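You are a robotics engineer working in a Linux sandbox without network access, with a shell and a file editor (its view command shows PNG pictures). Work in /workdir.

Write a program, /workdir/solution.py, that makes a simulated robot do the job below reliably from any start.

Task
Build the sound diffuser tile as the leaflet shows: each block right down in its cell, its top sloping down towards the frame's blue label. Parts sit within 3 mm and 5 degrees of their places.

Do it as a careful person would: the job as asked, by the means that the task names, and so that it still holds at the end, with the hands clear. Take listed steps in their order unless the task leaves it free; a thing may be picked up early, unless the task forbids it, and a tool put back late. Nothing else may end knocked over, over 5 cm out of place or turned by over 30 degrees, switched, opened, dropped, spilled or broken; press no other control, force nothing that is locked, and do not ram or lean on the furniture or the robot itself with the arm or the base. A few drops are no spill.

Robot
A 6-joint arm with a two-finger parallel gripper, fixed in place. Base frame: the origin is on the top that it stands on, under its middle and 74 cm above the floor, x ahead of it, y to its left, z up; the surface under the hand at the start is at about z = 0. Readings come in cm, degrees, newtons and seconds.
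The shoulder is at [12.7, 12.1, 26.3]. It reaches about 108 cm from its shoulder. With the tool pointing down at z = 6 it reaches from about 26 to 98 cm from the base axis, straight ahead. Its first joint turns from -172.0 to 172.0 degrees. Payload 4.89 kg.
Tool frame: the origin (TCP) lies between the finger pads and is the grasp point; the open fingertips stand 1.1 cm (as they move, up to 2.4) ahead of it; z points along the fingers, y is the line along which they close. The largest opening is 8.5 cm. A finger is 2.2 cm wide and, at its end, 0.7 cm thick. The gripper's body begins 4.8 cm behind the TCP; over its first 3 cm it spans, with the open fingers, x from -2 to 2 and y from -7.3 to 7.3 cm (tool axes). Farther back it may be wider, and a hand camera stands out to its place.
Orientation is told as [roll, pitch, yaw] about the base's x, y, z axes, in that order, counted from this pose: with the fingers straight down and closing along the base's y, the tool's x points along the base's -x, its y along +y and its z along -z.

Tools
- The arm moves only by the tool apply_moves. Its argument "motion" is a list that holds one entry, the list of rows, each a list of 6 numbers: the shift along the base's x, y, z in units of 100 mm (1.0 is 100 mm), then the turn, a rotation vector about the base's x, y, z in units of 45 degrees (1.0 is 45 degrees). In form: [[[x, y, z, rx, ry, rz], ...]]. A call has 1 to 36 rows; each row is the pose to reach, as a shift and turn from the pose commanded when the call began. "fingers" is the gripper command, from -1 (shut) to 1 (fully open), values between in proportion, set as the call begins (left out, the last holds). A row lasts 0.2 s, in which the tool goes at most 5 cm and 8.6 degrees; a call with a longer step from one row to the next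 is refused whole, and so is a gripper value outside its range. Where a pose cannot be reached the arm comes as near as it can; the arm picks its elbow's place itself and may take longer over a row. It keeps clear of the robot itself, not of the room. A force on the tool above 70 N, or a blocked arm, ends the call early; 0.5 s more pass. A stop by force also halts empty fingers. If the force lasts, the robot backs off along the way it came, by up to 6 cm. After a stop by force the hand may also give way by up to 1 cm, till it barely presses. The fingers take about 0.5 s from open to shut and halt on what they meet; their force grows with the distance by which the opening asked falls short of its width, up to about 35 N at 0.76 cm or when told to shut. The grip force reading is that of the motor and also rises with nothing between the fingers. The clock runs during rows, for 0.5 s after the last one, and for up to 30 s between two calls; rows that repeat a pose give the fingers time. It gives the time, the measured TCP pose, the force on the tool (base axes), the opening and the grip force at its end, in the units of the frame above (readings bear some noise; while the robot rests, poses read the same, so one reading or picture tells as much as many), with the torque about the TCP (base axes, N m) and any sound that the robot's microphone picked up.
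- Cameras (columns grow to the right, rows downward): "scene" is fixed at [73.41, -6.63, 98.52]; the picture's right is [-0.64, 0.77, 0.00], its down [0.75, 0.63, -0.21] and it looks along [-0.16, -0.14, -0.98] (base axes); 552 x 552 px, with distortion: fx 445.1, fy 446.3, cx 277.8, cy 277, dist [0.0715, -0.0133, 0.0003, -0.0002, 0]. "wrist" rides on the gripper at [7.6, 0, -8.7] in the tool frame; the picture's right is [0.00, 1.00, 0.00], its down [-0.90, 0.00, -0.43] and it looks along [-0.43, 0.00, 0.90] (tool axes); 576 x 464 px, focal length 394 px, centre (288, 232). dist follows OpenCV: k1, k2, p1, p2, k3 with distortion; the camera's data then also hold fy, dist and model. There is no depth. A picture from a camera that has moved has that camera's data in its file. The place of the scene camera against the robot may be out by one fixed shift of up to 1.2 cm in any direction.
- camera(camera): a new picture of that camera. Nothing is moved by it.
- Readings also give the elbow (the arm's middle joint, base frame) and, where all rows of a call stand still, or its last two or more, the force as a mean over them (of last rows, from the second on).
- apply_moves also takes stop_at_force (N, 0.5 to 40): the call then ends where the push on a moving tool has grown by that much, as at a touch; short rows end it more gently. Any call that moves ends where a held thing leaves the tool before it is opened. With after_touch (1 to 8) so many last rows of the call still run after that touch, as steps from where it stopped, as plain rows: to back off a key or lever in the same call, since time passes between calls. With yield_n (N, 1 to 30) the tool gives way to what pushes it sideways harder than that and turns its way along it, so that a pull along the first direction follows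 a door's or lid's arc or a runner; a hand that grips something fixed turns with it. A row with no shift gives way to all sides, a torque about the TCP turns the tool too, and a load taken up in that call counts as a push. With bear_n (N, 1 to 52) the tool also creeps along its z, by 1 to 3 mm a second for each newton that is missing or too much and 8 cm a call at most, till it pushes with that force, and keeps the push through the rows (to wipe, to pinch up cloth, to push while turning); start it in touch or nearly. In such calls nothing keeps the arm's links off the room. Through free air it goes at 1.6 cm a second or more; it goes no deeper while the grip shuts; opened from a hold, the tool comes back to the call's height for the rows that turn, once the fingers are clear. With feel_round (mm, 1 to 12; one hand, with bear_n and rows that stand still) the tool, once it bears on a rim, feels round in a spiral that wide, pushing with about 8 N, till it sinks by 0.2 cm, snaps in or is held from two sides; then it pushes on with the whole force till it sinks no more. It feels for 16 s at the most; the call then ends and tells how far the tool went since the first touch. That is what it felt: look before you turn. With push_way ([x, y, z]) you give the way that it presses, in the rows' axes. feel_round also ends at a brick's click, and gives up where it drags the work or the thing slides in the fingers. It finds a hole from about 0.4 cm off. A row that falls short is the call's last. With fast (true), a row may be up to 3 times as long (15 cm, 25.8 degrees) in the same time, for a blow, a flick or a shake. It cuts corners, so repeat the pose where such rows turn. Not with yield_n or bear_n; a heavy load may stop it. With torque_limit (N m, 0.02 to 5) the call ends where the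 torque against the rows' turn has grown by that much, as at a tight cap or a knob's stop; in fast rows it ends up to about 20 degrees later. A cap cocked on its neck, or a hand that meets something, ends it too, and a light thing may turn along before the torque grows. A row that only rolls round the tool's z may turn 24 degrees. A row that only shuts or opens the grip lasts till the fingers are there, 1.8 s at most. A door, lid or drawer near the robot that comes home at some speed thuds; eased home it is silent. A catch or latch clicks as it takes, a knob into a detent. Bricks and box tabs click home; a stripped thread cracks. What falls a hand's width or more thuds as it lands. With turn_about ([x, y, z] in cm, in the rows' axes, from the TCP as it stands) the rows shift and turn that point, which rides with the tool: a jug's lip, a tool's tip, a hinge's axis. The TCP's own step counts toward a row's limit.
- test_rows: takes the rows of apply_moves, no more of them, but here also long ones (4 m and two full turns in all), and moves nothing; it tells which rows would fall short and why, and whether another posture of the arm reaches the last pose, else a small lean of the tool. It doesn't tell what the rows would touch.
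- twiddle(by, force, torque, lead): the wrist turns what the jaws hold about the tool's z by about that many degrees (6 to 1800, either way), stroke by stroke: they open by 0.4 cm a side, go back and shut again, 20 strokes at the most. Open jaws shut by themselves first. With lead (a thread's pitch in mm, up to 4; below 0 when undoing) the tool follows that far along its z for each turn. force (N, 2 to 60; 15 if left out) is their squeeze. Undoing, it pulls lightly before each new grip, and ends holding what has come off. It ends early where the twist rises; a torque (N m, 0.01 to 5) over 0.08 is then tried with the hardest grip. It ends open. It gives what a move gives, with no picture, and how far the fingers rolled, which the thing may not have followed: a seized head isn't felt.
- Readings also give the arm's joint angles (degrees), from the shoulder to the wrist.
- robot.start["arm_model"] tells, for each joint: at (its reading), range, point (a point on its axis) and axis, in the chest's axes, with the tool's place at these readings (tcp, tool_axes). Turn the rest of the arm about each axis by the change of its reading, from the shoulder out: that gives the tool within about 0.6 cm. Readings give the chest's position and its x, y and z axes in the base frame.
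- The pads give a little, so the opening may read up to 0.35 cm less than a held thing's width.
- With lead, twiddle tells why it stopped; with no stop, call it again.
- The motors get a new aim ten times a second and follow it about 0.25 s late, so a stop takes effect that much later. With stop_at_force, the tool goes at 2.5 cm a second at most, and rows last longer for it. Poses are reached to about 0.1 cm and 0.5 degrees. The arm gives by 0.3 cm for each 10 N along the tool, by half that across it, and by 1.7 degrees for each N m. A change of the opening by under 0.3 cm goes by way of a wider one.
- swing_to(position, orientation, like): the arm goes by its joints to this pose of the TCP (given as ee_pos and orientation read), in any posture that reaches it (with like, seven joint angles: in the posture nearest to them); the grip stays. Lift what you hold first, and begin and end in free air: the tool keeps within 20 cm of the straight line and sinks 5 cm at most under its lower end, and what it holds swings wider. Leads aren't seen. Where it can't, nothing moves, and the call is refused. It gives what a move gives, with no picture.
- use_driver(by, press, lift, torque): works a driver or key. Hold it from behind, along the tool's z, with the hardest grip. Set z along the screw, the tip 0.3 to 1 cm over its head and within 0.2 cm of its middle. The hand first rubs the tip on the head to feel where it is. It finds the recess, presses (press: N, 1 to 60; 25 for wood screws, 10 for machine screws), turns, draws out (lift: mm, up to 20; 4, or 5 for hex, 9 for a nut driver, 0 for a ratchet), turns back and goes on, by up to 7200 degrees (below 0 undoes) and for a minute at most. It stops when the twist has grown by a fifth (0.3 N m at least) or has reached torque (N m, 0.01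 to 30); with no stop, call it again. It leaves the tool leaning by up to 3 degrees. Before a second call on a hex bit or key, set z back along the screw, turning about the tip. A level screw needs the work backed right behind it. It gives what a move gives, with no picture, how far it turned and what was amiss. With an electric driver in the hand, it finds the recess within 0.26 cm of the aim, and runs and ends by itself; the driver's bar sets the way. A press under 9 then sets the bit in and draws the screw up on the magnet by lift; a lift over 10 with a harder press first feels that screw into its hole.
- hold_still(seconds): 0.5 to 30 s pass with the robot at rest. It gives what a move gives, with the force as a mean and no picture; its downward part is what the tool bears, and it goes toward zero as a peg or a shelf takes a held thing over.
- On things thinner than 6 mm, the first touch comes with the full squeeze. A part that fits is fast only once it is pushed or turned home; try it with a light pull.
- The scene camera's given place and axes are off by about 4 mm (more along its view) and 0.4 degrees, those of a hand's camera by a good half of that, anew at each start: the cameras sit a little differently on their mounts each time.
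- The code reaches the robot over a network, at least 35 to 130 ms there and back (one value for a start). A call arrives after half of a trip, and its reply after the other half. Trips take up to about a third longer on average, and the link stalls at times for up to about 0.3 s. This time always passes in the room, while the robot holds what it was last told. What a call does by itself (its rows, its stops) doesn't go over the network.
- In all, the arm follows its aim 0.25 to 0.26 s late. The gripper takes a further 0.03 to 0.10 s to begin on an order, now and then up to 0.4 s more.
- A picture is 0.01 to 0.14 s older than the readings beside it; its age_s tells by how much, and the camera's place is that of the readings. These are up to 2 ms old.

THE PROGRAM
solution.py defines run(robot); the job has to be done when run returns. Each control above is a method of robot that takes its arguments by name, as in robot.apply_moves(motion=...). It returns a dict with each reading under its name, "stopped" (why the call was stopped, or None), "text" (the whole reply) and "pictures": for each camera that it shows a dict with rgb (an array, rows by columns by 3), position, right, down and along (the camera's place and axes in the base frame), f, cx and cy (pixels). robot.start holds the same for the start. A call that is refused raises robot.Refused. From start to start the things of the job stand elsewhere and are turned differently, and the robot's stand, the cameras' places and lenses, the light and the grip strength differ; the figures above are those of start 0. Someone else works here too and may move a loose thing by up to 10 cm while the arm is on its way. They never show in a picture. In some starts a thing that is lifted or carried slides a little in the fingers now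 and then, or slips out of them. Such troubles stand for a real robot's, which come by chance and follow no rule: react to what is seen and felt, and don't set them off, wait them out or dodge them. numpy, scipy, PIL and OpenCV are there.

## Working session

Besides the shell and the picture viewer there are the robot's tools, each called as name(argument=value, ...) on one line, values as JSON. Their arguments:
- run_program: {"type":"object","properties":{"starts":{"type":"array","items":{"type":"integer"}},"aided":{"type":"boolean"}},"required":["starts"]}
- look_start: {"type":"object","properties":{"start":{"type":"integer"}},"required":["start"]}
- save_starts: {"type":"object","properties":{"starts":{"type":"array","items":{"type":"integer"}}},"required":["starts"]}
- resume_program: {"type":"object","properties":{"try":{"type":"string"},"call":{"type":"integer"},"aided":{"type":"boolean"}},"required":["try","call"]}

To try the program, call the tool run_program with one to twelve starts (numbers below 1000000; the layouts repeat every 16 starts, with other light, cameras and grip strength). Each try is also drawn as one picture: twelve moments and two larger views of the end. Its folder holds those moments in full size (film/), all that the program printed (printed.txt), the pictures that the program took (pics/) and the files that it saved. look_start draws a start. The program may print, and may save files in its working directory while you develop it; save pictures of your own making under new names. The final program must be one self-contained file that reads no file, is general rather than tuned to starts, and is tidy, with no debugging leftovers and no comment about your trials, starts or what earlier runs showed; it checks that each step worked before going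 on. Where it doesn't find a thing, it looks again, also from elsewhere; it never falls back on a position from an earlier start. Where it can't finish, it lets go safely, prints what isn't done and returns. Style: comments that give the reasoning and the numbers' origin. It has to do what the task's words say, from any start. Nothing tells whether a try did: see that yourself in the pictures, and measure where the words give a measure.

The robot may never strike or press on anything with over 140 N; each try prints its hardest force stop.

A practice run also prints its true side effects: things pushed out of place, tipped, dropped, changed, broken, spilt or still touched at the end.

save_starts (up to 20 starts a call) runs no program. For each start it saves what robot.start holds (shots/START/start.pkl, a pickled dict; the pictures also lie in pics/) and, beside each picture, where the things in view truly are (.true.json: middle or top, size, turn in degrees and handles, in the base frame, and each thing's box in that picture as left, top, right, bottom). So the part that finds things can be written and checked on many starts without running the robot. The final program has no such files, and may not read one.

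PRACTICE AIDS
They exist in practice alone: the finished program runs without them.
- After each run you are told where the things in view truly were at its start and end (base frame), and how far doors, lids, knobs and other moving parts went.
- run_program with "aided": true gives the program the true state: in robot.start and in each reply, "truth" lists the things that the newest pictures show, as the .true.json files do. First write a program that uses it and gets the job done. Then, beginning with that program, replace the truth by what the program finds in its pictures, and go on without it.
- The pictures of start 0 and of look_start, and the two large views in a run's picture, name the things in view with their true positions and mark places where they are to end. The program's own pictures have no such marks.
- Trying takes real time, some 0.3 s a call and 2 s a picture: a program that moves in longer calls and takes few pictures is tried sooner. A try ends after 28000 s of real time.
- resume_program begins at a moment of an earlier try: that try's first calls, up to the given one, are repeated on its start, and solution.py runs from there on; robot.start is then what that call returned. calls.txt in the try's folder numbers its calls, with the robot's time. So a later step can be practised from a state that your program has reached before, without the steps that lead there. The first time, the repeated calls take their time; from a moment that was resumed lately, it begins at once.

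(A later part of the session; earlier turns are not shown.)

View /workdir/v/a.png

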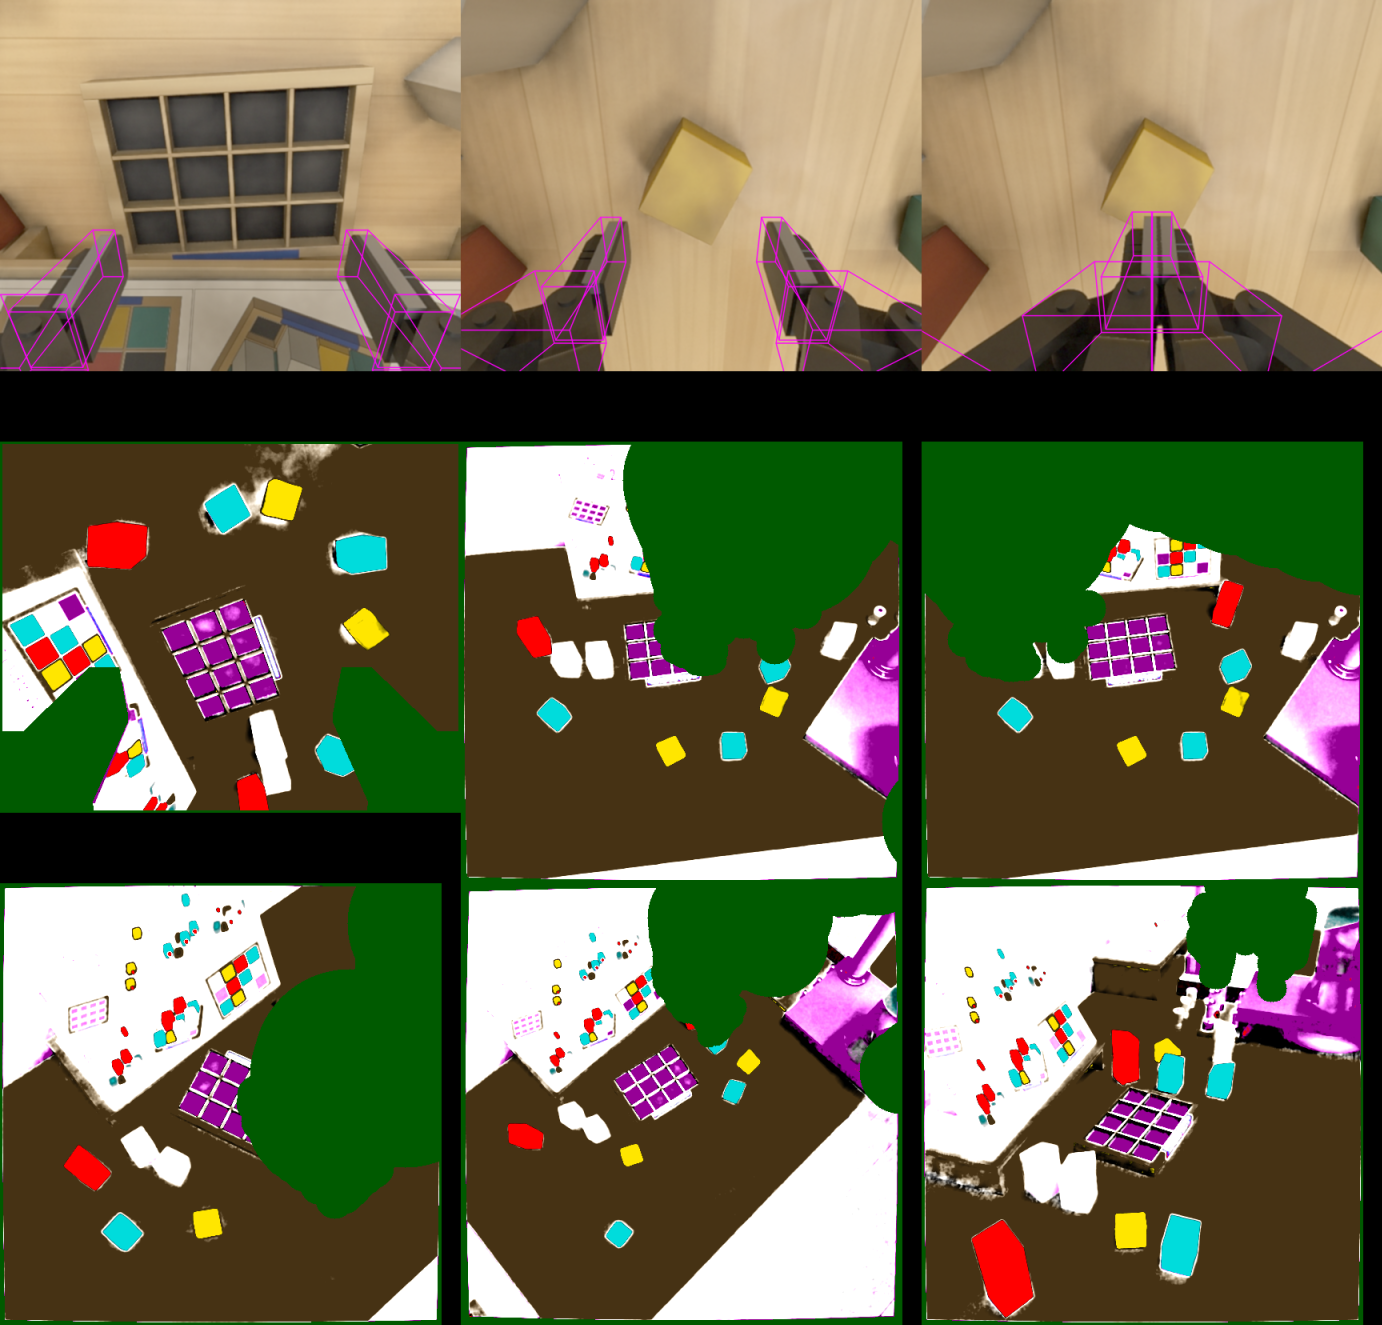

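```bash
cd /workdir; ls; ls src runs; wc -l src/*; cat src/a_geometry.py
```

```text
dev.py
geo0.py
kin0.py
lib0.py
mont.py
pics
runs
shots
solution.py
src
start0
t1.py
t2.py
t3.py
t4.py
t5.py
t6.py
v
runs:
002_start1
003_start5
004_start0
004_start13
004_start3
004_start4
004_start6
004_start9
005_start13

src:
a_geometry.py
b_robot.py
c_vision.py
  230 src/a_geometry.py
   79 src/b_robot.py
  395 src/c_vision.py
  704 total
"""Builds the sound diffuser tile that the leaflet shows.

The robot finds the leaflet, reads its map, finds the frame and the blocks, and pulls the frame
clear of the leaflet's riser if the hand has no room there. Then it sets the blocks in, in the
leaflet's order (short to tall, which also leaves the fingers room above the neighbours).
Lengths are in cm, angles in degrees, forces in N; a pose is a 4 x 4 matrix in the base frame.
"""
import itertools
from functools import lru_cache

import cv2
import numpy as np
from scipy.spatial.transform import Rotation

# ---------------------------------------------------------------------------------------------
# Sizes of the things, measured in close pictures of the hand camera.

# A block's origin is the middle of its foot; its top slopes down towards its own -y.
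HEIGHT = {"yellow": 3.75, "teal": 6.25, "white": 8.75, "red": 11.25}  # at the top's middle
SIDE = 4.46
RISE = SIDE / 2 * np.tan(np.radians(20))  # from the top's middle to its high edge

# The frame's origin is the middle of its underside; its label lies on its own -y wall.
COLUMNS, ROWS = 4, 3
PITCH, CELL, WALL = 4.89, 4.58, 1.2
RIM, FLOOR = 2.6, 0.6
FRAME_X, FRAME_Y = 10.8, 8.35  # half of its length and width
LABEL_X, LABEL_WIDTH = 5.95, 0.9

# The leaflet's origin is on the bench under the middle of the sheet's lower edge; y runs back.
SHEET_FOOT, SHEET_LEAN = 7.2, np.radians(60)
MAP_MIDDLE, MAP_PITCH = (12.6, 6.3), 3.0  # the "from above" map, along and up the sheet

UP = np.array([0.0, 0.0, 1.0])
RANDOM = np.random.default_rng(0)


class Setback(Exception):
    """A step did not work; the robot looks again and plans anew."""


# ---------------------------------------------------------------------------------------------
# Geometry. Every solid is convex and has eight corners in the order of box().

FACES = np.array([(0, 3, 2, 1), (4, 5, 6, 7), (0, 1, 5, 4), (1, 2, 6, 5), (2, 3, 7, 6), (3, 0, 4, 7)])
EDGES = np.array([(0, 1), (1, 2), (2, 3), (3, 0), (4, 5), (5, 6), (6, 7), (7, 4),
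                  (0, 4), (1, 5), (2, 6), (3, 7)])
# +1 where a face runs along an edge, -1 where it runs against it.
FACE_EDGES = np.array([[((a, b) in ring) - ((b, a) in ring) for a, b in EDGES]
                       for ring in (list(zip(face, np.roll(face, -1))) for face in FACES)])


def pose(shift=(0, 0, 0), turn=(0, 0, 0)):
    """One pose or many, from shifts and rotation vectors."""
    shift, turn = np.broadcast_arrays(np.asarray(shift, float), np.asarray(turn, float))
    result = np.zeros(shift.shape[:-1] + (4, 4))
    turns = Rotation.from_rotvec(turn.reshape(-1, 3).copy(), degrees=True).as_matrix()
    result[..., :3, :3] = turns.reshape(shift.shape[:-1] + (3, 3))
    result[..., :3, 3] = shift
    result[..., 3, 3] = 1
    return result


def pose_of_axes(position, x, y, z):
    result = pose(position)
    result[:3, :3] = Rotation.from_matrix(np.column_stack([x, y, z])).as_matrix()
    return result


def flat_pose(x, y, yaw):
    x, y, yaw = np.broadcast_arrays(x, y, yaw)
    return pose(np.stack([x, y, 0 * x], -1), yaw[..., None] * UP)


def inverse(where):
    return np.linalg.inv(where)


def put(where, points):
    """Points given in a pose's own axes, in the base frame."""
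    return np.asarray(points) @ np.swapaxes(where[..., :3, :3], -1, -2) + where[..., None, :3, 3]


def turn_of(where):
    return Rotation.from_matrix(where[..., :3, :3]).as_rotvec(degrees=True)


def yaw_of(where):
    return np.degrees(np.arctan2(where[1, 0], where[0, 0]))


def angle_between(a, b):
    return np.linalg.norm(turn_of(a @ inverse(b)))


def gap_between(a, b):
    return np.linalg.norm(a[:3, 3] - b[:3, 3])


def raised(where, height):
    return pose(np.multiply.outer(height, UP)) @ where


def varied(where, change, pivot):
    """The pose after a change (shift, turn) that is told in the axes of the pose `pivot`."""
    return pivot @ pose(change[..., :3], change[..., 3:]) @ inverse(pivot) @ where


def wrapped(angle):
    return (angle + 180) % 360 - 180


def unit(vectors):
    return vectors / np.maximum(np.linalg.norm(vectors, axis=-1, keepdims=True), 1e-9)


def lattice(*axes):
    return np.stack(np.meshgrid(*axes, indexing="ij"), -1).reshape(-1, len(axes))


def box(x, y, z):
    ring = ((x[0], y[0]), (x[1], y[0]), (x[1], y[1]), (x[0], y[1]))
    return np.array([(a, b, c) for c in z for a, b in ring], float)


def planes(solid):
    """Outward normals and offsets of a solid's faces."""
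    corner = solid[FACES]
    normals = unit(np.cross(corner[:, 2] - corner[:, 0], corner[:, 3] - corner[:, 1]))
    return normals, (normals * corner[:, 0]).sum(1)


def distance_to(solid, points):
    """Below zero inside the solid; outside it never more than the true distance."""
    normals, offsets = planes(solid)
    return (points @ normals.T - offsets).max(-1)


def hides(solid, points, eye, margin):
    """Which points' lines of sight pass through the solid, grown by the margin."""
    normals, offsets = planes(solid)
    a, b = points @ normals.T - offsets - margin, eye @ normals.T - offsets - margin
    crossing = a / np.where(a == b, 1e-9, a - b)
    enters = np.where(a > 0, np.where(b > 0, 2, crossing), 0).max(1)
    leaves = np.where((a <= 0) & (b > 0), crossing, 1).min(1)
    return enters < leaves


def skin(solid, spacing):
    """Points spread over a solid's faces."""
    points = []
    for a, b, c, d in solid[FACES]:
        s, t = (np.linspace(0, 1, int(np.linalg.norm(side) / spacing) + 2) for side in (b - a, d - a))
        s, t = lattice(s, t).T[..., None]
        points.append((a * (1 - s) + b * s) * (1 - t) + (d * (1 - s) + c * s) * t)
    return np.unique(np.concatenate(points).round(3), axis=0)


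def along_lines(starts, ends, spacing=0.4, end_gap=0.4):
    """Points on straight edges, short of their corners, each with its edge's direction."""
    points, directions = [], []
    for a, b in zip(starts, ends):
        length = np.linalg.norm(b - a)
        steps = np.linspace(end_gap, length - end_gap, int((length - 2 * end_gap) / spacing) + 2)
        points.append(a + steps[:, None] * unit(b - a))
        directions.append(np.tile(unit(b - a), (len(steps), 1)))
    return np.concatenate(points), np.concatenate(directions)


# ---------------------------------------------------------------------------------------------
# The things.

@lru_cache
def block_shape(kind):
    shape = box((-SIDE / 2, SIDE / 2), (-SIDE / 2, SIDE / 2), (0, HEIGHT[kind]))
    shape[4:, 2] += RISE * np.sign(shape[4:, 1])
    return shape


@lru_cache
def resting_poses(kind):
    """The block lying on each of its faces with its middle over the origin; upright comes first."""
    shape, poses = block_shape(kind), []
    for normal in planes(shape)[0]:
        lying = pose(turn=Rotation.align_vectors([-UP], [normal])[0].as_rotvec(degrees=True))
        corners = put(lying, shape)
        poses.append(pose(-np.r_[corners.mean(0)[:2], corners[:, 2].min()]) @ lying)
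    return poses


def cell_pose(cell):
    """Where a block belongs in the frame. Cells are (row, column) as on the leaflet's map."""
    row, column = cell
    return pose(((column - (COLUMNS - 1) / 2) * PITCH, ((ROWS - 1) / 2 - row) * PITCH, FLOOR))


def on_sheet(along, up):
    return np.array([along, up * np.cos(SHEET_LEAN), SHEET_FOOT + up * np.sin(SHEET_LEAN)])


def on_map(cell):
    x, y = cell_pose(cell)[:2, 3] * MAP_PITCH / PITCH + MAP_MIDDLE
    return x, y


CELLS = list(itertools.product(range(ROWS), range(COLUMNS)))
FRAME_SHAPE = box((-FRAME_X, FRAME_X), (-FRAME_Y, FRAME_Y), (0, RIM))
# The riser juts 1.2 cm out from under the 42 x 30 cm sheet, which may stand 2 degrees askew on it
# (0.8 cm at its ends). The wall is about 19 cm behind the sheet's foot.
RISER_SHAPE = box((-22.5, 22.5), (-2.0, 20), (0, SHEET_FOOT))
SHEET_SHAPE = box((-21, 21), (0, 20), (SHEET_FOOT, on_sheet(0, 30.5)[2]))
SHEET_SHAPE[4:6, 1] = on_sheet(0, 30.5)[1]
WALL_SHAPE = box((-200, 200), (17, 60), (0, 200))


class Block:
    def __init__(self, kind, where):
        self.kind, self.pose = kind, where

    @property
    def solid(self):
        return put(self.pose, block_shape(self.kind))

    @property
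    def middle(self):
        return self.solid.mean(0)

    @property
    def upright(self):
        return self.pose[2, 2] > np.cos(np.radians(3)) and self.pose[2, 3] < 0.3
```

```bash
cd /workdir; cat src/b_robot.py; cat dev.py; cat kin0.py
```

```text
# ---------------------------------------------------------------------------------------------
# The robot's shape and kinematics. Link lengths are those of robot.start["arm_model"].

SHOULDER = np.array([6.0, 0.0, 26.3])
UPPER_ARM, FOREARM, WRIST_LINK, TOOL_LENGTH = 42.5, 39.2, 10.0, 24.2
UPPER_ARM_ASIDE, FOREARM_ASIDE, WRIST_ASIDE = 13.8, 0.7, 13.4  # from the first joint's axis
# The joints' ranges, less a few degrees. The elbow stays bent and the wrist off its singularities.
JOINT_LOW = np.array([-165, -90, 14, -60, 20, -171])
JOINT_HIGH = np.array([165, 108, 161, 268, 160, 171])
# The robot's own stand, as the scene camera shows it: a plate with a post on one corner.
PLATE = box((-13.3, 14.3), (-22, 12.5), (0, 10.1))
POST, POST_RADIUS = np.array([-9.5, -17.3]), 2.6

TOOL_DOWN = np.diag([-1.0, 1.0, -1.0, 1.0])
CAMERA_ON_TOOL = pose((7.57, 0, -8.655), (0, -25.5, 0)) @ pose(turn=(0, 0, 90))
FULL_OPENING = 8.5


def fingertip(opening):
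    """How far the tips stand ahead of the TCP: each finger swings on a link of 5.75 cm."""
    return np.sqrt(5.75 ** 2 - (opening / 2 - 0.57) ** 2) - 3.3


def finger_solids(opening):
    """Pad, knuckle and linkage of both fingers, in the tool's axes."""
    tip, inner = fingertip(opening), opening / 2
    pad = box((-1.1, 1.1), (inner, inner + 0.8), (tip - 3.8, tip))
    pad[2:4, 1] += 0.7
    knuckle = box((-1.5, 1.5), (inner, inner + 3.1), (tip - 5.6, tip - 3.6))
    knuckle[6:8, 1] -= 1.4
    linkage = box((-2, 2), (0, max(inner + 3.1, 6.6)), (-9.5, tip - 5.6))
    linkage[4:6, 2] = -6.3
    return [put(pose(turn=(0, 0, turn)), part) for part in (pad, knuckle, linkage) for turn in (0, 180)]


@lru_cache
def hand_points(opening):
    """Points on the fingers, the gripper's body, the camera and its bracket."""
    rest = [box((-3.8, 3.8), (-4.2, 4.2), (-14, -6.3)), box((3.8, 7.5), (-1.5, 1.5), (-14, -9)),
            put(CAMERA_ON_TOOL, box((-2.4, 2.4), (-2.4, 2.4), (-2.8, 0.5)))]
    return np.concatenate([skin(solid, 1.0) for solid in finger_solids(opening)]
                          + [skin(solid, 1.6) for solid in rest])


def arm_shape(tools):
    """Joint angles (NaN beyond reach) for many tool poses, and balls that fill the arm's links."""
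    x, z = tools[:, :3, 0], tools[:, :3, 2]
    wrist = tools[:, :3, 3] - TOOL_LENGTH * z - SHOULDER

    def dot(a, b):
        return (a * b).sum(-1, keepdims=True)

    with np.errstate(invalid="ignore"):
        swing = (np.arctan2(wrist[:, 1:2], wrist[:, :1])
                 - np.arcsin(WRIST_ASIDE / np.linalg.norm(wrist[:, :2], axis=1, keepdims=True)))
        ahead = np.hstack([np.cos(swing), np.sin(swing), 0 * swing])
        left = np.cross(UP, ahead)
        pitch = np.arctan2(-dot(z, ahead), -z[:, 2:])
        link = ahead * np.cos(pitch) - UP * np.sin(pitch)
        reach = wrist - WRIST_LINK * link - WRIST_ASIDE * left
        bend = np.arccos((dot(reach, reach) - UPPER_ARM ** 2 - FOREARM ** 2) / (2 * UPPER_ARM * FOREARM))
    lean = (np.arctan2(dot(reach, ahead), reach[:, 2:])
            - np.arctan2(FOREARM * np.sin(bend), UPPER_ARM + FOREARM * np.cos(bend)))
    roll = np.arctan2(dot(np.cross(x, link), z), -dot(link, x))
    joints = np.degrees(np.hstack([swing, lean, bend, lean + bend - pitch,
                                   np.arccos(dot(z, left).clip(-1, 1)), roll]))

    elbow = UPPER_ARM * (ahead * np.sin(lean) + UP * np.cos(lean))
    links = ((UPPER_ARM_ASIDE * left, elbow + UPPER_ARM_ASIDE * left, 6.5, 9),
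             (elbow + FOREARM_ASIDE * left, reach + FOREARM_ASIDE * left, 4.8, 11),
             (reach - 1.0 * left, reach + WRIST_ASIDE * left, 5.2, 4),
             (wrist - WRIST_LINK * link, wrist, 5.2, 3),
             (wrist - 2.0 * z, wrist + 10 * z, 5.0, 4))
    balls = np.concatenate([a[:, None] + np.linspace(0, 1, count)[:, None] * (b - a)[:, None]
                            for a, b, _, count in links], axis=1)
    radii = np.concatenate([[radius] * count for _, _, radius, count in links])
    return joints, balls + SHOULDER, radii
import glob,pickle,json,time,sys
import numpy as np
np.set_printoptions(precision=2,suppress=True,linewidth=200)
for f in sorted(glob.glob('/workdir/src/[a-y]_*.py')): exec(compile(open(f).read(),f,'exec'))
KN={'short':'yellow','medium':'teal','tall':'white','tallest':'red'}
def tool_of(r): return pose(r['ee_pos'],Rotation.from_euler('xyz',r['orientation'],degrees=True).as_rotvec(degrees=True))@TOOL_DOWN
COL={'yellow':(255,230,0),'teal':(0,220,220),'white':(255,255,255),'red':(255,0,0),'blue':(0,0,255),'dark':(150,0,150),'wood':(70,50,20)}
def classes(v):
    o=sum(v.colour[k][...,None]*np.array(c) for k,c in COL.items())+(1-v.open)[...,None]*np.array([0,90,0])
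    return np.clip(o,0,255).astype(np.uint8)
def wire(im,v,solid,c=(255,0,255),s=1):
    p=v.project(solid)
    if p.min()<=-5000: return
    for a,b in EDGES: cv2.line(im,tuple(np.round(((p[a]+.5)*s-.5)*16).astype(int)),tuple(np.round(((p[b]+.5)*s-.5)*16).astype(int)),c,1,cv2.LINE_AA,4)
def save(ims,cols,s=1,f='/workdir/v/a.png'):
    h=max(i.shape[0] for i in ims);w=max(i.shape[1] for i in ims)
    ims=[np.pad(np.clip(i,0,255).astype(np.uint8),((0,h-i.shape[0]),(0,w-i.shape[1]),(0,0))) for i in ims]
    while len(ims)%cols: ims.append(ims[0]*0)
    o=np.vstack([np.hstack(ims[i:i+cols]) for i in range(0,len(ims),cols)])
    cv2.imwrite(f,cv2.resize(o,None,fx=s,fy=s,interpolation=cv2.INTER_AREA)[:,:,::-1])
import numpy as np, time, pickle
from scipy.spatial.transform import Rotation as Rot
R0=np.diag([-1.,1,-1]); UP=np.array([0,0,1.])
def rv(v): return Rot.from_rotvec(v,degrees=True).as_matrix()
def pose(r): return np.array(r['ee_pos'],float), Rot.from_euler('xyz',r['orientation'],degrees=True).as_matrix()@R0
def ik(p,R):
    zt=R[:,2]; W=p-24.2*zt-np.array([6,0,26.3]); rho=np.hypot(*W[:2])
    if rho<20: return None
    q1=np.arctan2(W[1],W[0])-np.arcsin(13.4/rho); u=np.array([np.cos(q1),np.sin(q1),0]); n=np.cross(UP,u)
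    q6=np.arccos(zt@n); phi=np.arctan2(-zt@u,-zt[2]); e=u*np.cos(phi)-UP*np.sin(phi); P=W-10*e
    c=((P@u)**2+P[2]**2-42.5**2-39.2**2)/(2*42.5*39.2)
    if abs(c)>.99: return None
    q4=np.arccos(c); q2=np.arctan2(P@u,P[2])-np.arctan2(39.2*np.sin(q4),42.5+39.2*c)
    q7=np.arctan2(np.cross(-e,R[:,0])@zt,-e@R[:,0])
    return np.degrees([q1,q2,q4,q2+q4-phi,q6,q7])
def split(R):
    z=R[:,2]; ax=np.cross(-UP,z); s=np.linalg.norm(ax); v=ax/max(s,1e-9)*np.degrees(np.arctan2(s,-z[2]))
    M=rv(-v)@R@R0; return v,np.degrees(np.arctan2(M[1,0],M[0,0]))
def ori(yaw,pitch=0): return rv([0,0,yaw])@rv([0,pitch,0])@R0
class A:
    def __init__(s,robot): s.rb=robot; s.r=robot.start; s.log=[robot.start]
    def go(s,p,R,f=None,**kw):
        p0,Ra=pose(s.r); p=np.array(p,float); q=ik(p,R)
        if q is None or abs(q[5])>170: print('unreach',p); return False
        va,ya=split(Ra); vb,yb=split(R); qa=ik(p0,Ra)
        want=(q[0]-qa[0])-(q[5]-qa[5]); dy=want+((yb-ya-want+180)%360-180)
        n=int(max(1,np.ceil(np.linalg.norm(p-p0)/4),np.ceil((abs(dy)+np.linalg.norm(vb-va))/8)))
        P=[(p0+(p-p0)*t,rv(va+(vb-va)*t)@ori(ya+dy*t)) for t in np.arange(1,n+1)/n]; P+=[P[-1]]*2
        if f is not None: kw['fingers']=f
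        while P:
            k=len(P) if len(P)<=20 else 18
            rows=[list(np.r_[(a-p0)/10,Rot.from_matrix(b@Ra.T).as_rotvec(degrees=True)/45]) for a,b in P[:k]]
            s.r=s.rb.apply_moves(motion=[rows],**kw); P=P[k:]; p0,Ra=pose(s.r)
            if s.r['stopped']: print('STOP',s.r['text']); return False
        print(np.round(p,2),np.round(p0-p,2),np.round(Rot.from_matrix(Ra@R.T).as_rotvec(degrees=True),2),np.round(q-np.delete(s.r['joint angles'],2),1))
        return True
    def shot(s,c='wrist',tag=''):
        r=s.rb.camera(camera=c); r['arm']=s.r; r['tag']=tag; s.log.append(r); return r
```

```bash
cd /workdir; cat src/c_vision.py; cat t6.py
```

```text
# ---------------------------------------------------------------------------------------------
# Pictures.

def ramp(value, no, yes):
    return np.clip((value - no) / (yes - no), 0, 1)


def sample(image, pixels, border=cv2.BORDER_CONSTANT):
    """The image's values at pixel positions of any array shape."""
    flat = pixels.reshape(-1, 2).astype(np.float32).clip(-9999, 9999)
    padded = np.pad(flat, ((0, 1024 - len(flat) % 1024), (0, 0))).reshape(-1, 1024, 2)
    values = cv2.remap(image, padded, None, cv2.INTER_LINEAR, borderMode=border)
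    return values.reshape((-1,) + image.shape[2:])[:len(flat)].reshape(pixels.shape[:-1] + image.shape[2:])


class Camera:
    """What is learnt about a camera: how it truly sits, and what colour the bench has in it."""

    def __init__(self):
        self.error = np.zeros(6)
        self.wood = None


class View:
    """One picture, undistorted, with its pose and a map of each colour that the job knows."""

    def __init__(self, picture, camera, tool, opening, on_hand):
        self.camera, self.on_hand = camera, on_hand
        self.given = pose_of_axes(picture["position"], picture["right"], picture["down"], picture["along"])
        self.tool = self.given @ inverse(CAMERA_ON_TOOL) if on_hand else tool
        # OpenCV counts from the first pixel's middle, the camera's data from its corner.
        self.lens = np.array([[picture["f"], 0, picture["cx"] - 0.5],
                              [0, picture.get("fy", picture["f"]), picture["cy"] - 0.5], [0, 0, 1]])
        image = np.asarray(picture["rgb"], np.float32)
        if picture.get("dist") is not None:
            image = cv2.undistort(image, self.lens, np.asarray(picture["dist"], float))
        self.image = cv2.GaussianBlur(image, (0, 0), 0.7)
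        self.open = self._unhidden(opening) * (image.max(2) > 0)
        self.colour = {name: share * self.open for name, share in self._colours().items()}

    def _unhidden(self, opening):
        """One where the robot doesn't stand in the camera's way."""
        hidden = np.zeros(self.image.shape[:2], np.uint8)
        if self.on_hand:
            hidden = self.outline(put(self.tool, np.array(finger_solids(opening)).reshape(-1, 3)).reshape(-1, 8, 3), 5)
        else:
            _, balls, radii = arm_shape(self.tool[None])
            hand = put(self.tool, hand_points(round(opening))[::5])
            centres, radii = np.vstack([balls[0], hand]), np.r_[radii + 2.5, np.full(len(hand), 2.2)]
            depths = put(inverse(self.given), centres)[:, 2]
            for pixel, radius, depth in zip(self.project(centres), radii, depths):
                if depth > radius:
                    cv2.circle(hidden, tuple(int(p) for p in pixel), int(radius * self.lens[0, 0] / depth), 1, -1)
        hidden[:3] = hidden[-3:] = hidden[:, :3] = hidden[:, -3:] = 1
        return (1 - hidden).astype(np.float32)

    def _colours(self):
        """Colours are judged by log ratios against the bench's wood, so that light and cast drop out."""
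        logs = np.log(self.image + 4)
        tone = np.dstack([logs[..., 0] - logs[..., 1], logs[..., 1] - logs[..., 2], logs[..., 1]])
        woody = (abs(tone[..., 0] - 0.3) < 0.22) & (abs(tone[..., 1] - 0.55) < 0.25) & (tone[..., 2] > 4.1)
        if self.camera.wood is None or woody.mean() > 0.3:
            self.camera.wood = np.median(tone[woody], 0) if woody.any() else np.array([0.27, 0.45, 4.85])
        red, warm, light = np.moveaxis((tone - self.camera.wood).astype(np.float32), 2, 0)
        # Wood, white and black lie on one line of these ratios; teal and red lie to either side.
        aside = red - 0.55 * np.minimum(warm, 0.15)
        # Shade is lit by the wood around it and so looks warmer.
        warmth = warm + 0.2 * light
        plain = ramp(abs(aside), 0.24, 0.14)
        blue = ramp(warm, -0.65, -0.85)
        return {"yellow": ramp(warmth, 0.17, 0.33) * ramp(abs(red - 0.1), 0.35, 0.25) * ramp(light, -1.9, -1.5),
                "teal": ramp(aside, -0.16, -0.3) * ramp(warm, -0.62, -0.5) * ramp(light, -2.4, -2.0),
                "white": ramp(warmth, -0.09, -0.19) * plain * ramp(light, -1.45, -1.1),
                "red": ramp(aside, 0.18, 0.32) * ramp(warmth, 0.25, 0.1),
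                "blue": blue,
                "dark": ramp(light, -0.85, -1.2) * ramp(warmth, -0.2, -0.35) * ramp(abs(aside), 0.3, 0.2) * (1 - blue),
                "wood": ramp(abs(warmth), 0.22, 0.14) * plain * ramp(light, -1.2, -0.8)}

    def pose(self, error=None):
        error = self.camera.error if error is None else error
        return self.given @ pose(error[:3], error[3:])

    def project(self, points, error=None):
        """Pixels of points; those behind the camera land far outside the picture."""
        camera = self.pose(error)
        local = (points - camera[:3, 3]) @ (camera[:3, :3] @ self.lens.T)
        return np.where(local[..., 2:] > 0.5, local[..., :2] / np.maximum(local[..., 2:], 0.5), -5000)

    def outline(self, solids, grown=0):
        """A mask of the pixels that these solids cover."""
        mask = np.zeros(self.image.shape[:2], np.uint8)
        for solid in solids:
            pixels = self.project(solid)
            if pixels.min() <= -5000:
                pixels = self.project(skin(solid, 3.0))
                pixels = pixels[pixels.min(1) > -5000]
            if len(pixels) > 2:
                cv2.fillConvexPoly(mask, cv2.convexHull(pixels.clip(-9999, 9999).round().astype(np.int32)), 1)
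        return cv2.dilate(mask, np.ones((2 * grown + 1,) * 2, np.uint8))

    def nearest_edges(self, pixels, normals, reach, darkening):
        """How far along each normal the likeliest edge lies, and its contrast per pixel."""
        steps = np.arange(-reach - 2, reach + 3)
        line = pixels[:, None] + steps[:, None] * normals[:, None]
        sideways = normals[:, None, ::-1] * (1, -1)
        profile = sum(sample(self.image, line + side * sideways, cv2.BORDER_REPLICATE) for side in (-1.5, 0, 1.5)) / 3
        slope = (profile[:, 2:] - profile[:, :-2]) / 2
        contrast = np.where(darkening[:, None], np.maximum(-slope.sum(2), 0) / np.sqrt(3), np.linalg.norm(slope, axis=2))
        before, here, after = contrast[:, :-2], contrast[:, 1:-1], contrast[:, 2:]
        merit = np.where((here >= before) & (here > after), here * np.exp(-0.5 * (steps[2:-2] / reach) ** 2), 0)
        best = np.arange(len(pixels)), merit.argmax(1)
        before, here, after = before[best], here[best], after[best]
        within_pixel = 0.5 * (before - after) / np.minimum(before - 2 * here + after, -1e-6)
        return steps[2:-2][best[1]] + within_pixel, np.where(merit[best] > 0, here, 0)


# ---------------------------------------------------------------------------------------------
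# Fitting shapes to pictures: by colours for a wide search, then by edges for the last half millimetre.

ON_BENCH = np.array([1, 1, 0, 0, 0, 1])  # the ways in which a thing that rests on the bench can differ
CAMERA_SPREAD = np.array([0.3, 0.3, 0.3, 0.4, 0.4, 0.4])  # how far a camera's given pose may be off


def climb(score, where, pivot, spread, rounds=7, count=150):
    """The best-scoring pose near the given one, by random trials that close in on it."""
    mean, spread = np.zeros(6), np.asarray(spread, float)
    for _ in range(rounds):
        trials = mean + RANDOM.normal(size=(count, 6)) * spread
        trials[0] = mean
        scores = score(varied(where, trials, pivot))
        best = trials[np.argsort(-scores)[:count // 8]]
        mean, spread = best.mean(0), 0.75 * best.std(0) + 0.3 * spread
    return varied(where, best[0], pivot), scores.max()


def agreement(views, marks, poses):
    """For each pose and view, how well marks (point, colour) agree with it: -1 to 1, 0 if unseen."""
    total = np.zeros((len(poses), len(views)))
    for colour in {colour for _, colour in marks}:
        points = put(poses, [point for point, its in marks if its == colour])
        for k, view in enumerate(views):
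            share = np.max([view.colour[name] for name in colour.split()], 0)
            total[:, k] += sample(2 * share - view.open, view.project(points)).sum(1)
    return total / len(marks)


def find_marks(views, marks, anchor, colour):
    """The flat pose that fits the marks best. Poses are tried that put the anchor, a point of the
    thing, on a patch of its rare colour."""
    seeds = []
    for view in views:
        pixels = np.argwhere(view.colour[colour] > 0.6)[:, ::-1]
        camera = view.pose()
        rays = np.c_[pixels, np.ones(len(pixels))] @ inverse(view.lens).T @ camera[:3, :3].T
        rays = rays[rays[:, 2] < -0.2]
        seeds.append(camera[:2, 3] + rays[:, :2] / rays[:, 2:] * (anchor[2] - camera[2, 3]))
    seeds = np.unique(np.round(np.concatenate(seeds)), axis=0)
    if not len(seeds):
        return None, 0
    seeds = RANDOM.permutation(seeds)[:1200]
    yaws = np.arange(0, 360, 6.0)
    poses = (flat_pose(seeds[:, :1], seeds[:, 1:], yaws) @ pose((-anchor[0], -anchor[1], 0))).reshape(-1, 4, 4)

    def score(trials):
        return agreement(views, marks, trials).sum(1)

    tops = poses[np.argsort(-score(poses))[:6]]
    where, _ = max((climb(score, top, top @ pose(anchor), ON_BENCH * (0.8, 0.8, 0, 0, 0, 4)) for top in tops),
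                   key=lambda result: result[1])
    return where, agreement(views, marks, where[None]).max()


def fit_edges(views, edges, where, pivot, spread, visible, reaches=(4, 3, 2, 2), calibrate=False):
    """Moves a shape till its edges lie on those of the pictures. Gives the pose and the share of
    the visible edge points that found an edge. With calibrate, the camera's error is fitted too."""
    points, directions, darkening = edges
    camera = views[0].camera
    prior = np.r_[np.zeros(6), np.zeros(6) if calibrate else camera.error]
    scale = np.r_[spread, CAMERA_SPREAD * calibrate]
    state, free = np.r_[np.zeros(6), camera.error], np.flatnonzero(scale)

    def misses(trial):
        world = put(varied(where, trial[:6], pivot), points)
        return np.concatenate([(view.project(world[chosen], trial[6:]) * normals).sum(1) - offsets
                               for view, chosen, normals, offsets in found])

    for reach in reaches:
        now, found, expected = varied(where, state[:6], pivot), [], 0
        world = put(now, points)
        for view in views:
            pixels = view.project(world, state[6:])
            chosen = np.flatnonzero((sample(view.open, pixels) > 0.99) & visible(view, now, world))
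            ahead = view.project(put(now, points[chosen] + 0.1 * directions[chosen]), state[6:])
            normals = unit(ahead - pixels[chosen])[:, ::-1] * (1, -1)
            shifts, contrast = view.nearest_edges(pixels[chosen], normals, reach, darkening[chosen])
            clear = contrast > 2.5  # above the cameras' grain
            offsets = (pixels[chosen] * normals).sum(1) + shifts
            found.append((view, chosen[clear], normals[clear], offsets[clear]))
            expected += len(chosen)
        if expected < 20:
            return where, 0.0
        for _ in range(3):
            miss = misses(state)
            slopes = np.column_stack([(misses(state + 1e-3 * np.eye(12)[k]) - miss) / 1e-3 for k in free])
            # Neighbouring points err alike, so each counts as good to 1 px only; strays fade out.
            weights = 1 / (1 + (miss / (0.25 * reach)) ** 2)
            state[free] -= np.linalg.solve(slopes.T * weights @ slopes + np.diag(scale[free] ** -2.0),
                                           slopes.T @ (weights * miss) + (state - prior)[free] / scale[free] ** 2)
    if calibrate:
        camera.error = state[6:]
    return varied(where, state[:6], pivot), np.exp(-0.5 * (misses(state) / 0.8) ** 2).sum() / expected


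def in_sight(view, points, solids, margin=0.2):
    eye, seen = view.pose()[:3, 3], np.ones(len(points), bool)
    for solid in solids:
        seen &= ~hides(solid, points, eye, margin)
    return seen


@lru_cache
def block_edges(kind):
    shape = block_shape(kind)
    points, directions = along_lines(shape[EDGES[:, 0]], shape[EDGES[:, 1]])
    return points, directions, np.zeros(len(points), bool)


class BlockFit:
    """Compares a block with pictures, leaving out what other solids hide or might be taken for it."""

    def __init__(self, kind, views, near, solids, lookalikes):
        self.kind, self.views, self.solids, self.shape = kind, views, solids, block_shape(kind)
        self.counts, self.sums = [], []
        for view in views:
            eye = view.pose()[:3, 3]
            cloud = near + lattice(*[(-3, 0, 3)] * 3)
            fronts = [solid for solid in solids if hides(solid, cloud, eye, 0).any()
                      and np.linalg.norm(solid.mean(0) - eye) < np.linalg.norm(near - eye)]
            counts = view.open * (1 - view.outline(fronts + lookalikes, 1))
            self.counts.append(counts)
            self.sums.append(np.cumsum((2 * view.colour[kind] - 1) * counts, 1, dtype=np.float32))

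    def cover(self, poses):
        """Pixels of the block's colour within its outline, less the others there. The sum over the
        outline's area is taken along its border (Green's theorem), for many poses at once."""
        total, steps = 0, (np.arange(8)[:, None] + 0.5) / 8
        for view, sums in zip(self.views, self.sums):
            pixels = view.project(put(poses, self.shape))
            first, second = (pixels[:, FACES[:, k + 2]] - pixels[:, FACES[:, k]] for k in (0, 1))
            border = (first[..., 0] * second[..., 1] > first[..., 1] * second[..., 0]) @ FACE_EDGES
            a, b = pixels[:, EDGES[:, 0], None], pixels[:, EDGES[:, 1], None]
            means = sample(sums, a + steps * (b - a) - (0.5, 0), cv2.BORDER_REPLICATE).mean(2)
            total = total + (border * means * (b - a)[..., 0, 1]).sum(1) * (pixels.min((1, 2)) > -5000)
        return total

    def fill(self, where):
        """The share of the outline that has the block's colour, and the share that can be seen."""
        coloured = counted = 0.0
        seen = []
        for view, counts in zip(self.views, self.counts):
            inside = view.outline([put(where, self.shape)]) * counts
            coloured, counted = coloured + (inside * view.colour[self.kind]).sum(), counted + inside.sum()
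            seen.append(sample(counts, view.project(put(where, skin(self.shape, 1.5)))).mean())
        return coloured / max(counted, 1), max(seen)

    def polish(self, where, pivot, spread):
        """The pose that fits the edges, and a quality from 0 to 1."""
        def visible(view, now, points):
            return in_sight(view, points, self.solids) & in_sight(view, points, [put(now, self.shape)], -0.01)

        close = [view for view in self.views if view.on_hand] or self.views
        where, support = fit_edges(close, block_edges(self.kind), where, pivot, spread, visible)
        return where, (support + self.fill(where)[0]) / 2

    def _middle(self, where):
        return pose(put(where, self.shape).mean(0))

    def _best(self, starts, spread):
        """Of several starting poses, the one that ends up fitting best."""
        climbed = [climb(self.cover, start, self._middle(start), spread) for start in starts]
        most, results = max(max(cover for _, cover in climbed), 1), []
        for where, cover in sorted(climbed, key=lambda result: -result[1])[:5]:
            where, quality = self.polish(where, self._middle(where), spread)
            results.append((quality + self.cover(where[None])[0] / most, quality, where))
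        _, quality, where = max(results, key=lambda result: result[0])
        return where, quality

    def resting(self, near, faces):
        """The best pose on one of these faces. Each quarter turn gets its own trial, as they differ
        only by the slope."""
        starts, offsets = [], np.arange(-2, 2.1, 0.8)
        for face, quarter in itertools.product(faces, (0, 90, 180, 270)):
            x, y, yaw = lattice(near[0] + offsets, near[1] + offsets, quarter + np.arange(0, 90, 10)).T
            poses = flat_pose(x, y, yaw) @ resting_poses(self.kind)[face]
            starts.append(poses[self.cover(poses).argmax()])
        return self._best(starts, ON_BENCH * (0.5, 0.5, 0, 0, 0, 5))

    def leaning(self, near):
        """The best pose of any kind, for a block that has come down on other things."""
        turns = Rotation.random(6000, RANDOM).as_rotvec(degrees=True)
        poses = pose(near + RANDOM.normal(size=turns.shape), turns) @ pose(-self.shape.mean(0))
        spread = np.array([0.8, 0.8, 0.8, 12, 12, 12])
        tops = poses[np.argsort(-self.cover(poses))[:12]]
        where, _ = max((climb(self.cover, top, self._middle(top), spread, 12) for top in tops), key=lambda r: r[1])
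        # Poses that are alike but for the slope.
        alike = Rotation.create_group("O" if self.kind == "yellow" else "D4").as_rotvec(degrees=True)
        middle = self.shape.mean(0)
        return self._best(where @ pose(middle, alike) @ pose(-middle), spread / 2)


def colour_spots(kind, views, points, known):
    """Those points, best first, around which the views agree on the kind's colour."""
    ball = np.vstack([np.eye(3), -np.eye(3)]) * 1.3
    shares, seen = [], []
    for view in views:
        counts = view.open * (1 - view.outline(known, 1))
        pixels = view.project(points[:, None] + ball)
        shares.append(sample(view.colour[kind] * counts, pixels).mean(1))
        seen.append(sample(counts, pixels).mean(1))
    # One view alone can't tell how far off a patch of colour is.
    votes = np.sum(shares, 0) / np.maximum(np.sum(seen, 0), min(len(views), 2)) + 0.02 * np.sum(shares, 0)
    spots = []
    while len(spots) < 6 and votes.max() > 0.45:
        nearby = np.linalg.norm(points - points[votes.argmax()], axis=1)
        spots.append(points[(nearby < 3) & (votes > 0.9 * votes.max())].mean(0))
        votes[nearby < 4.5] = 0
    return spots


def leaflet_marks():
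    """What any such leaflet shows: a map of coloured cells with a blue label, on white paper that
    stands on wood."""
    cell_colours = " ".join(HEIGHT) + " dark"
    marks = [(on_sheet(*np.add(on_map(cell), offset)), cell_colours) for cell in CELLS for offset in ((-0.9, -0.9), (0.9, 0.9))]
    marks += [(on_sheet(MAP_MIDDLE[0] + along, 1.4), "blue") for along in np.linspace(-3.2, 3.2, 10)]
    marks += [(on_sheet(MAP_MIDDLE[0] + along, up), "wood") for along in (-6.35, 6.35) for up in (2, 5, 8, 10.5)]
    marks += [(on_sheet(along, up), "white") for along in (-20.4, 20.4) for up in range(1, 29, 4)]
    marks += [(on_sheet(along, 0.35), "white") for along in range(-18, 19, 4)]
    marks += [((along, -0.7, 7.0), "wood") for along in range(-18, 19, 4)]
    return marks


def read_map(views, leaflet):
    """The kind of block for each cell that gets one, or None if a cell can't be made out."""
    plan, names = {}, list(HEIGHT) + ["dark"]
    for cell in CELLS:
        points = put(leaflet, [on_sheet(*point) for point in on_map(cell) + lattice(*[(-0.5, 0, 0.5)] * 2)])
        seen = sum(sample(view.open, view.project(points)).mean() for view in views)
        shares = [sum(sample(view.colour[name], view.project(points)).mean() for view in views) for name in names]
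        second, best = np.argsort(shares)[-2:]
        if shares[best] - shares[second] < 0.4 * max(seen, 1):
            return None
        if names[best] != "dark":
            plan[cell] = names[best]
    return plan


def tile_marks(placed):
    """What the frame shows with these cells filled."""
    marks = [((along, -FRAME_Y + LABEL_WIDTH / 2, RIM), "blue") for along in np.linspace(-5.3, 5.3, 12)]
    marks += [((along, side * (FRAME_Y - WALL / 2), RIM), "wood") for along in (-9, -7, 7, 9) for side in (-1, 1)]
    marks += [((side * (FRAME_X - WALL / 2), along, RIM), "wood") for along in (-6, -2, 2, 6) for side in (-1, 1)]
    for cell in CELLS:
        height, colour = (HEIGHT[placed[cell]] - 0.5, placed[cell]) if cell in placed else (0.7, "dark")
        marks += [(point, colour) for point in put(cell_pose(cell), lattice((-0.9, 0.9), (-0.9, 0.9), (height,)))]
    return marks


def fit_tile(views, frame, placed, solids, spread, reaches=(6, 4, 3, 2, 2), calibrate=False):
    """Fits the frame by the rims of its empty cells, its outline, its label and the blocks in it."""
    def ring(corners, **spacing):
        return along_lines(corners, np.roll(corners, -1, axis=0), **spacing)

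    rim = box((-CELL / 2, CELL / 2), (-CELL / 2, CELL / 2), (RIM - FLOOR,) * 2)[:4]
    label = box((-LABEL_X, LABEL_X), (-FRAME_Y, LABEL_WIDTH - FRAME_Y), (RIM,) * 2)[:4]
    parts = [ring(put(cell_pose(cell), rim), spacing=0.55, end_gap=0.6) for cell in CELLS if cell not in placed]
    rims = sum(len(points) for points, _ in parts)
    parts += [ring(FRAME_SHAPE[4:], spacing=0.6), ring(label, end_gap=0.25)]
    parts += [(put(cell_pose(cell), block_edges(kind)[0][::2]), block_edges(kind)[1][::2]) for cell, kind in placed.items()]
    points, directions = (np.concatenate(column) for column in zip(*parts))
    on_rim = np.arange(len(points)) < rims
    above_rim = points[:, 2] > RIM - 0.01

    def visible(view, now, world):
        own = [put(now @ cell_pose(cell), block_shape(kind)) for cell, kind in placed.items()]
        # Where a cell's wall shows as a thin strip, its upper and lower edges blur into one.
        pixels = view.project(world)
        normals = unit(view.project(put(now, points + 0.1 * directions)) - pixels)[:, ::-1] * (1, -1)
        wall = ((view.project(world - (RIM - FLOOR) * UP) - pixels) * normals).sum(1)
        blurred = on_rim & (wall > 0) & (wall < 5)
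        return above_rim & ~blurred & in_sight(view, world, solids) & in_sight(view, world, own, -0.01)

    return fit_edges(views, (points, directions, on_rim), frame, frame, spread, visible, reaches, calibrate)
exec(open('dev.py').read())
ims=[]
L=pickle.load(open('runs/003_start5/log.pkl','rb'))
for i,w in ((2,8.53),(9,5.54),(10,0.02)):
    v=View(L[i]['pictures']['wrist'],Camera(),None,w,True); im=(255*(v.image/255)**.55).astype(np.uint8)
    for s in finger_solids(w): wire(im,v,put(v.tool,s))
    ims.append(im)
ims2=[]
L=pickle.load(open('runs/004_start3/log.pkl','rb'))
for i in (1,4,6):
    n=list(L[i]['pictures'])[0]
    v=View(L[i]['pictures'][n],Camera(),tool_of(L[i]['arm']),8.5,n=='wrist'); ims.append(classes(v))
for s in (8,12,13):
    d=pickle.load(open(f'shots/{s}/start.pkl','rb')); v=View(d['pictures']['scene'],Camera(),tool_of(d),8.5,False); ims.append(classes(v))
    print(arm_shape(tool_of(d)[None])[0],d['joint angles'])
save(ims,3,.8)
```

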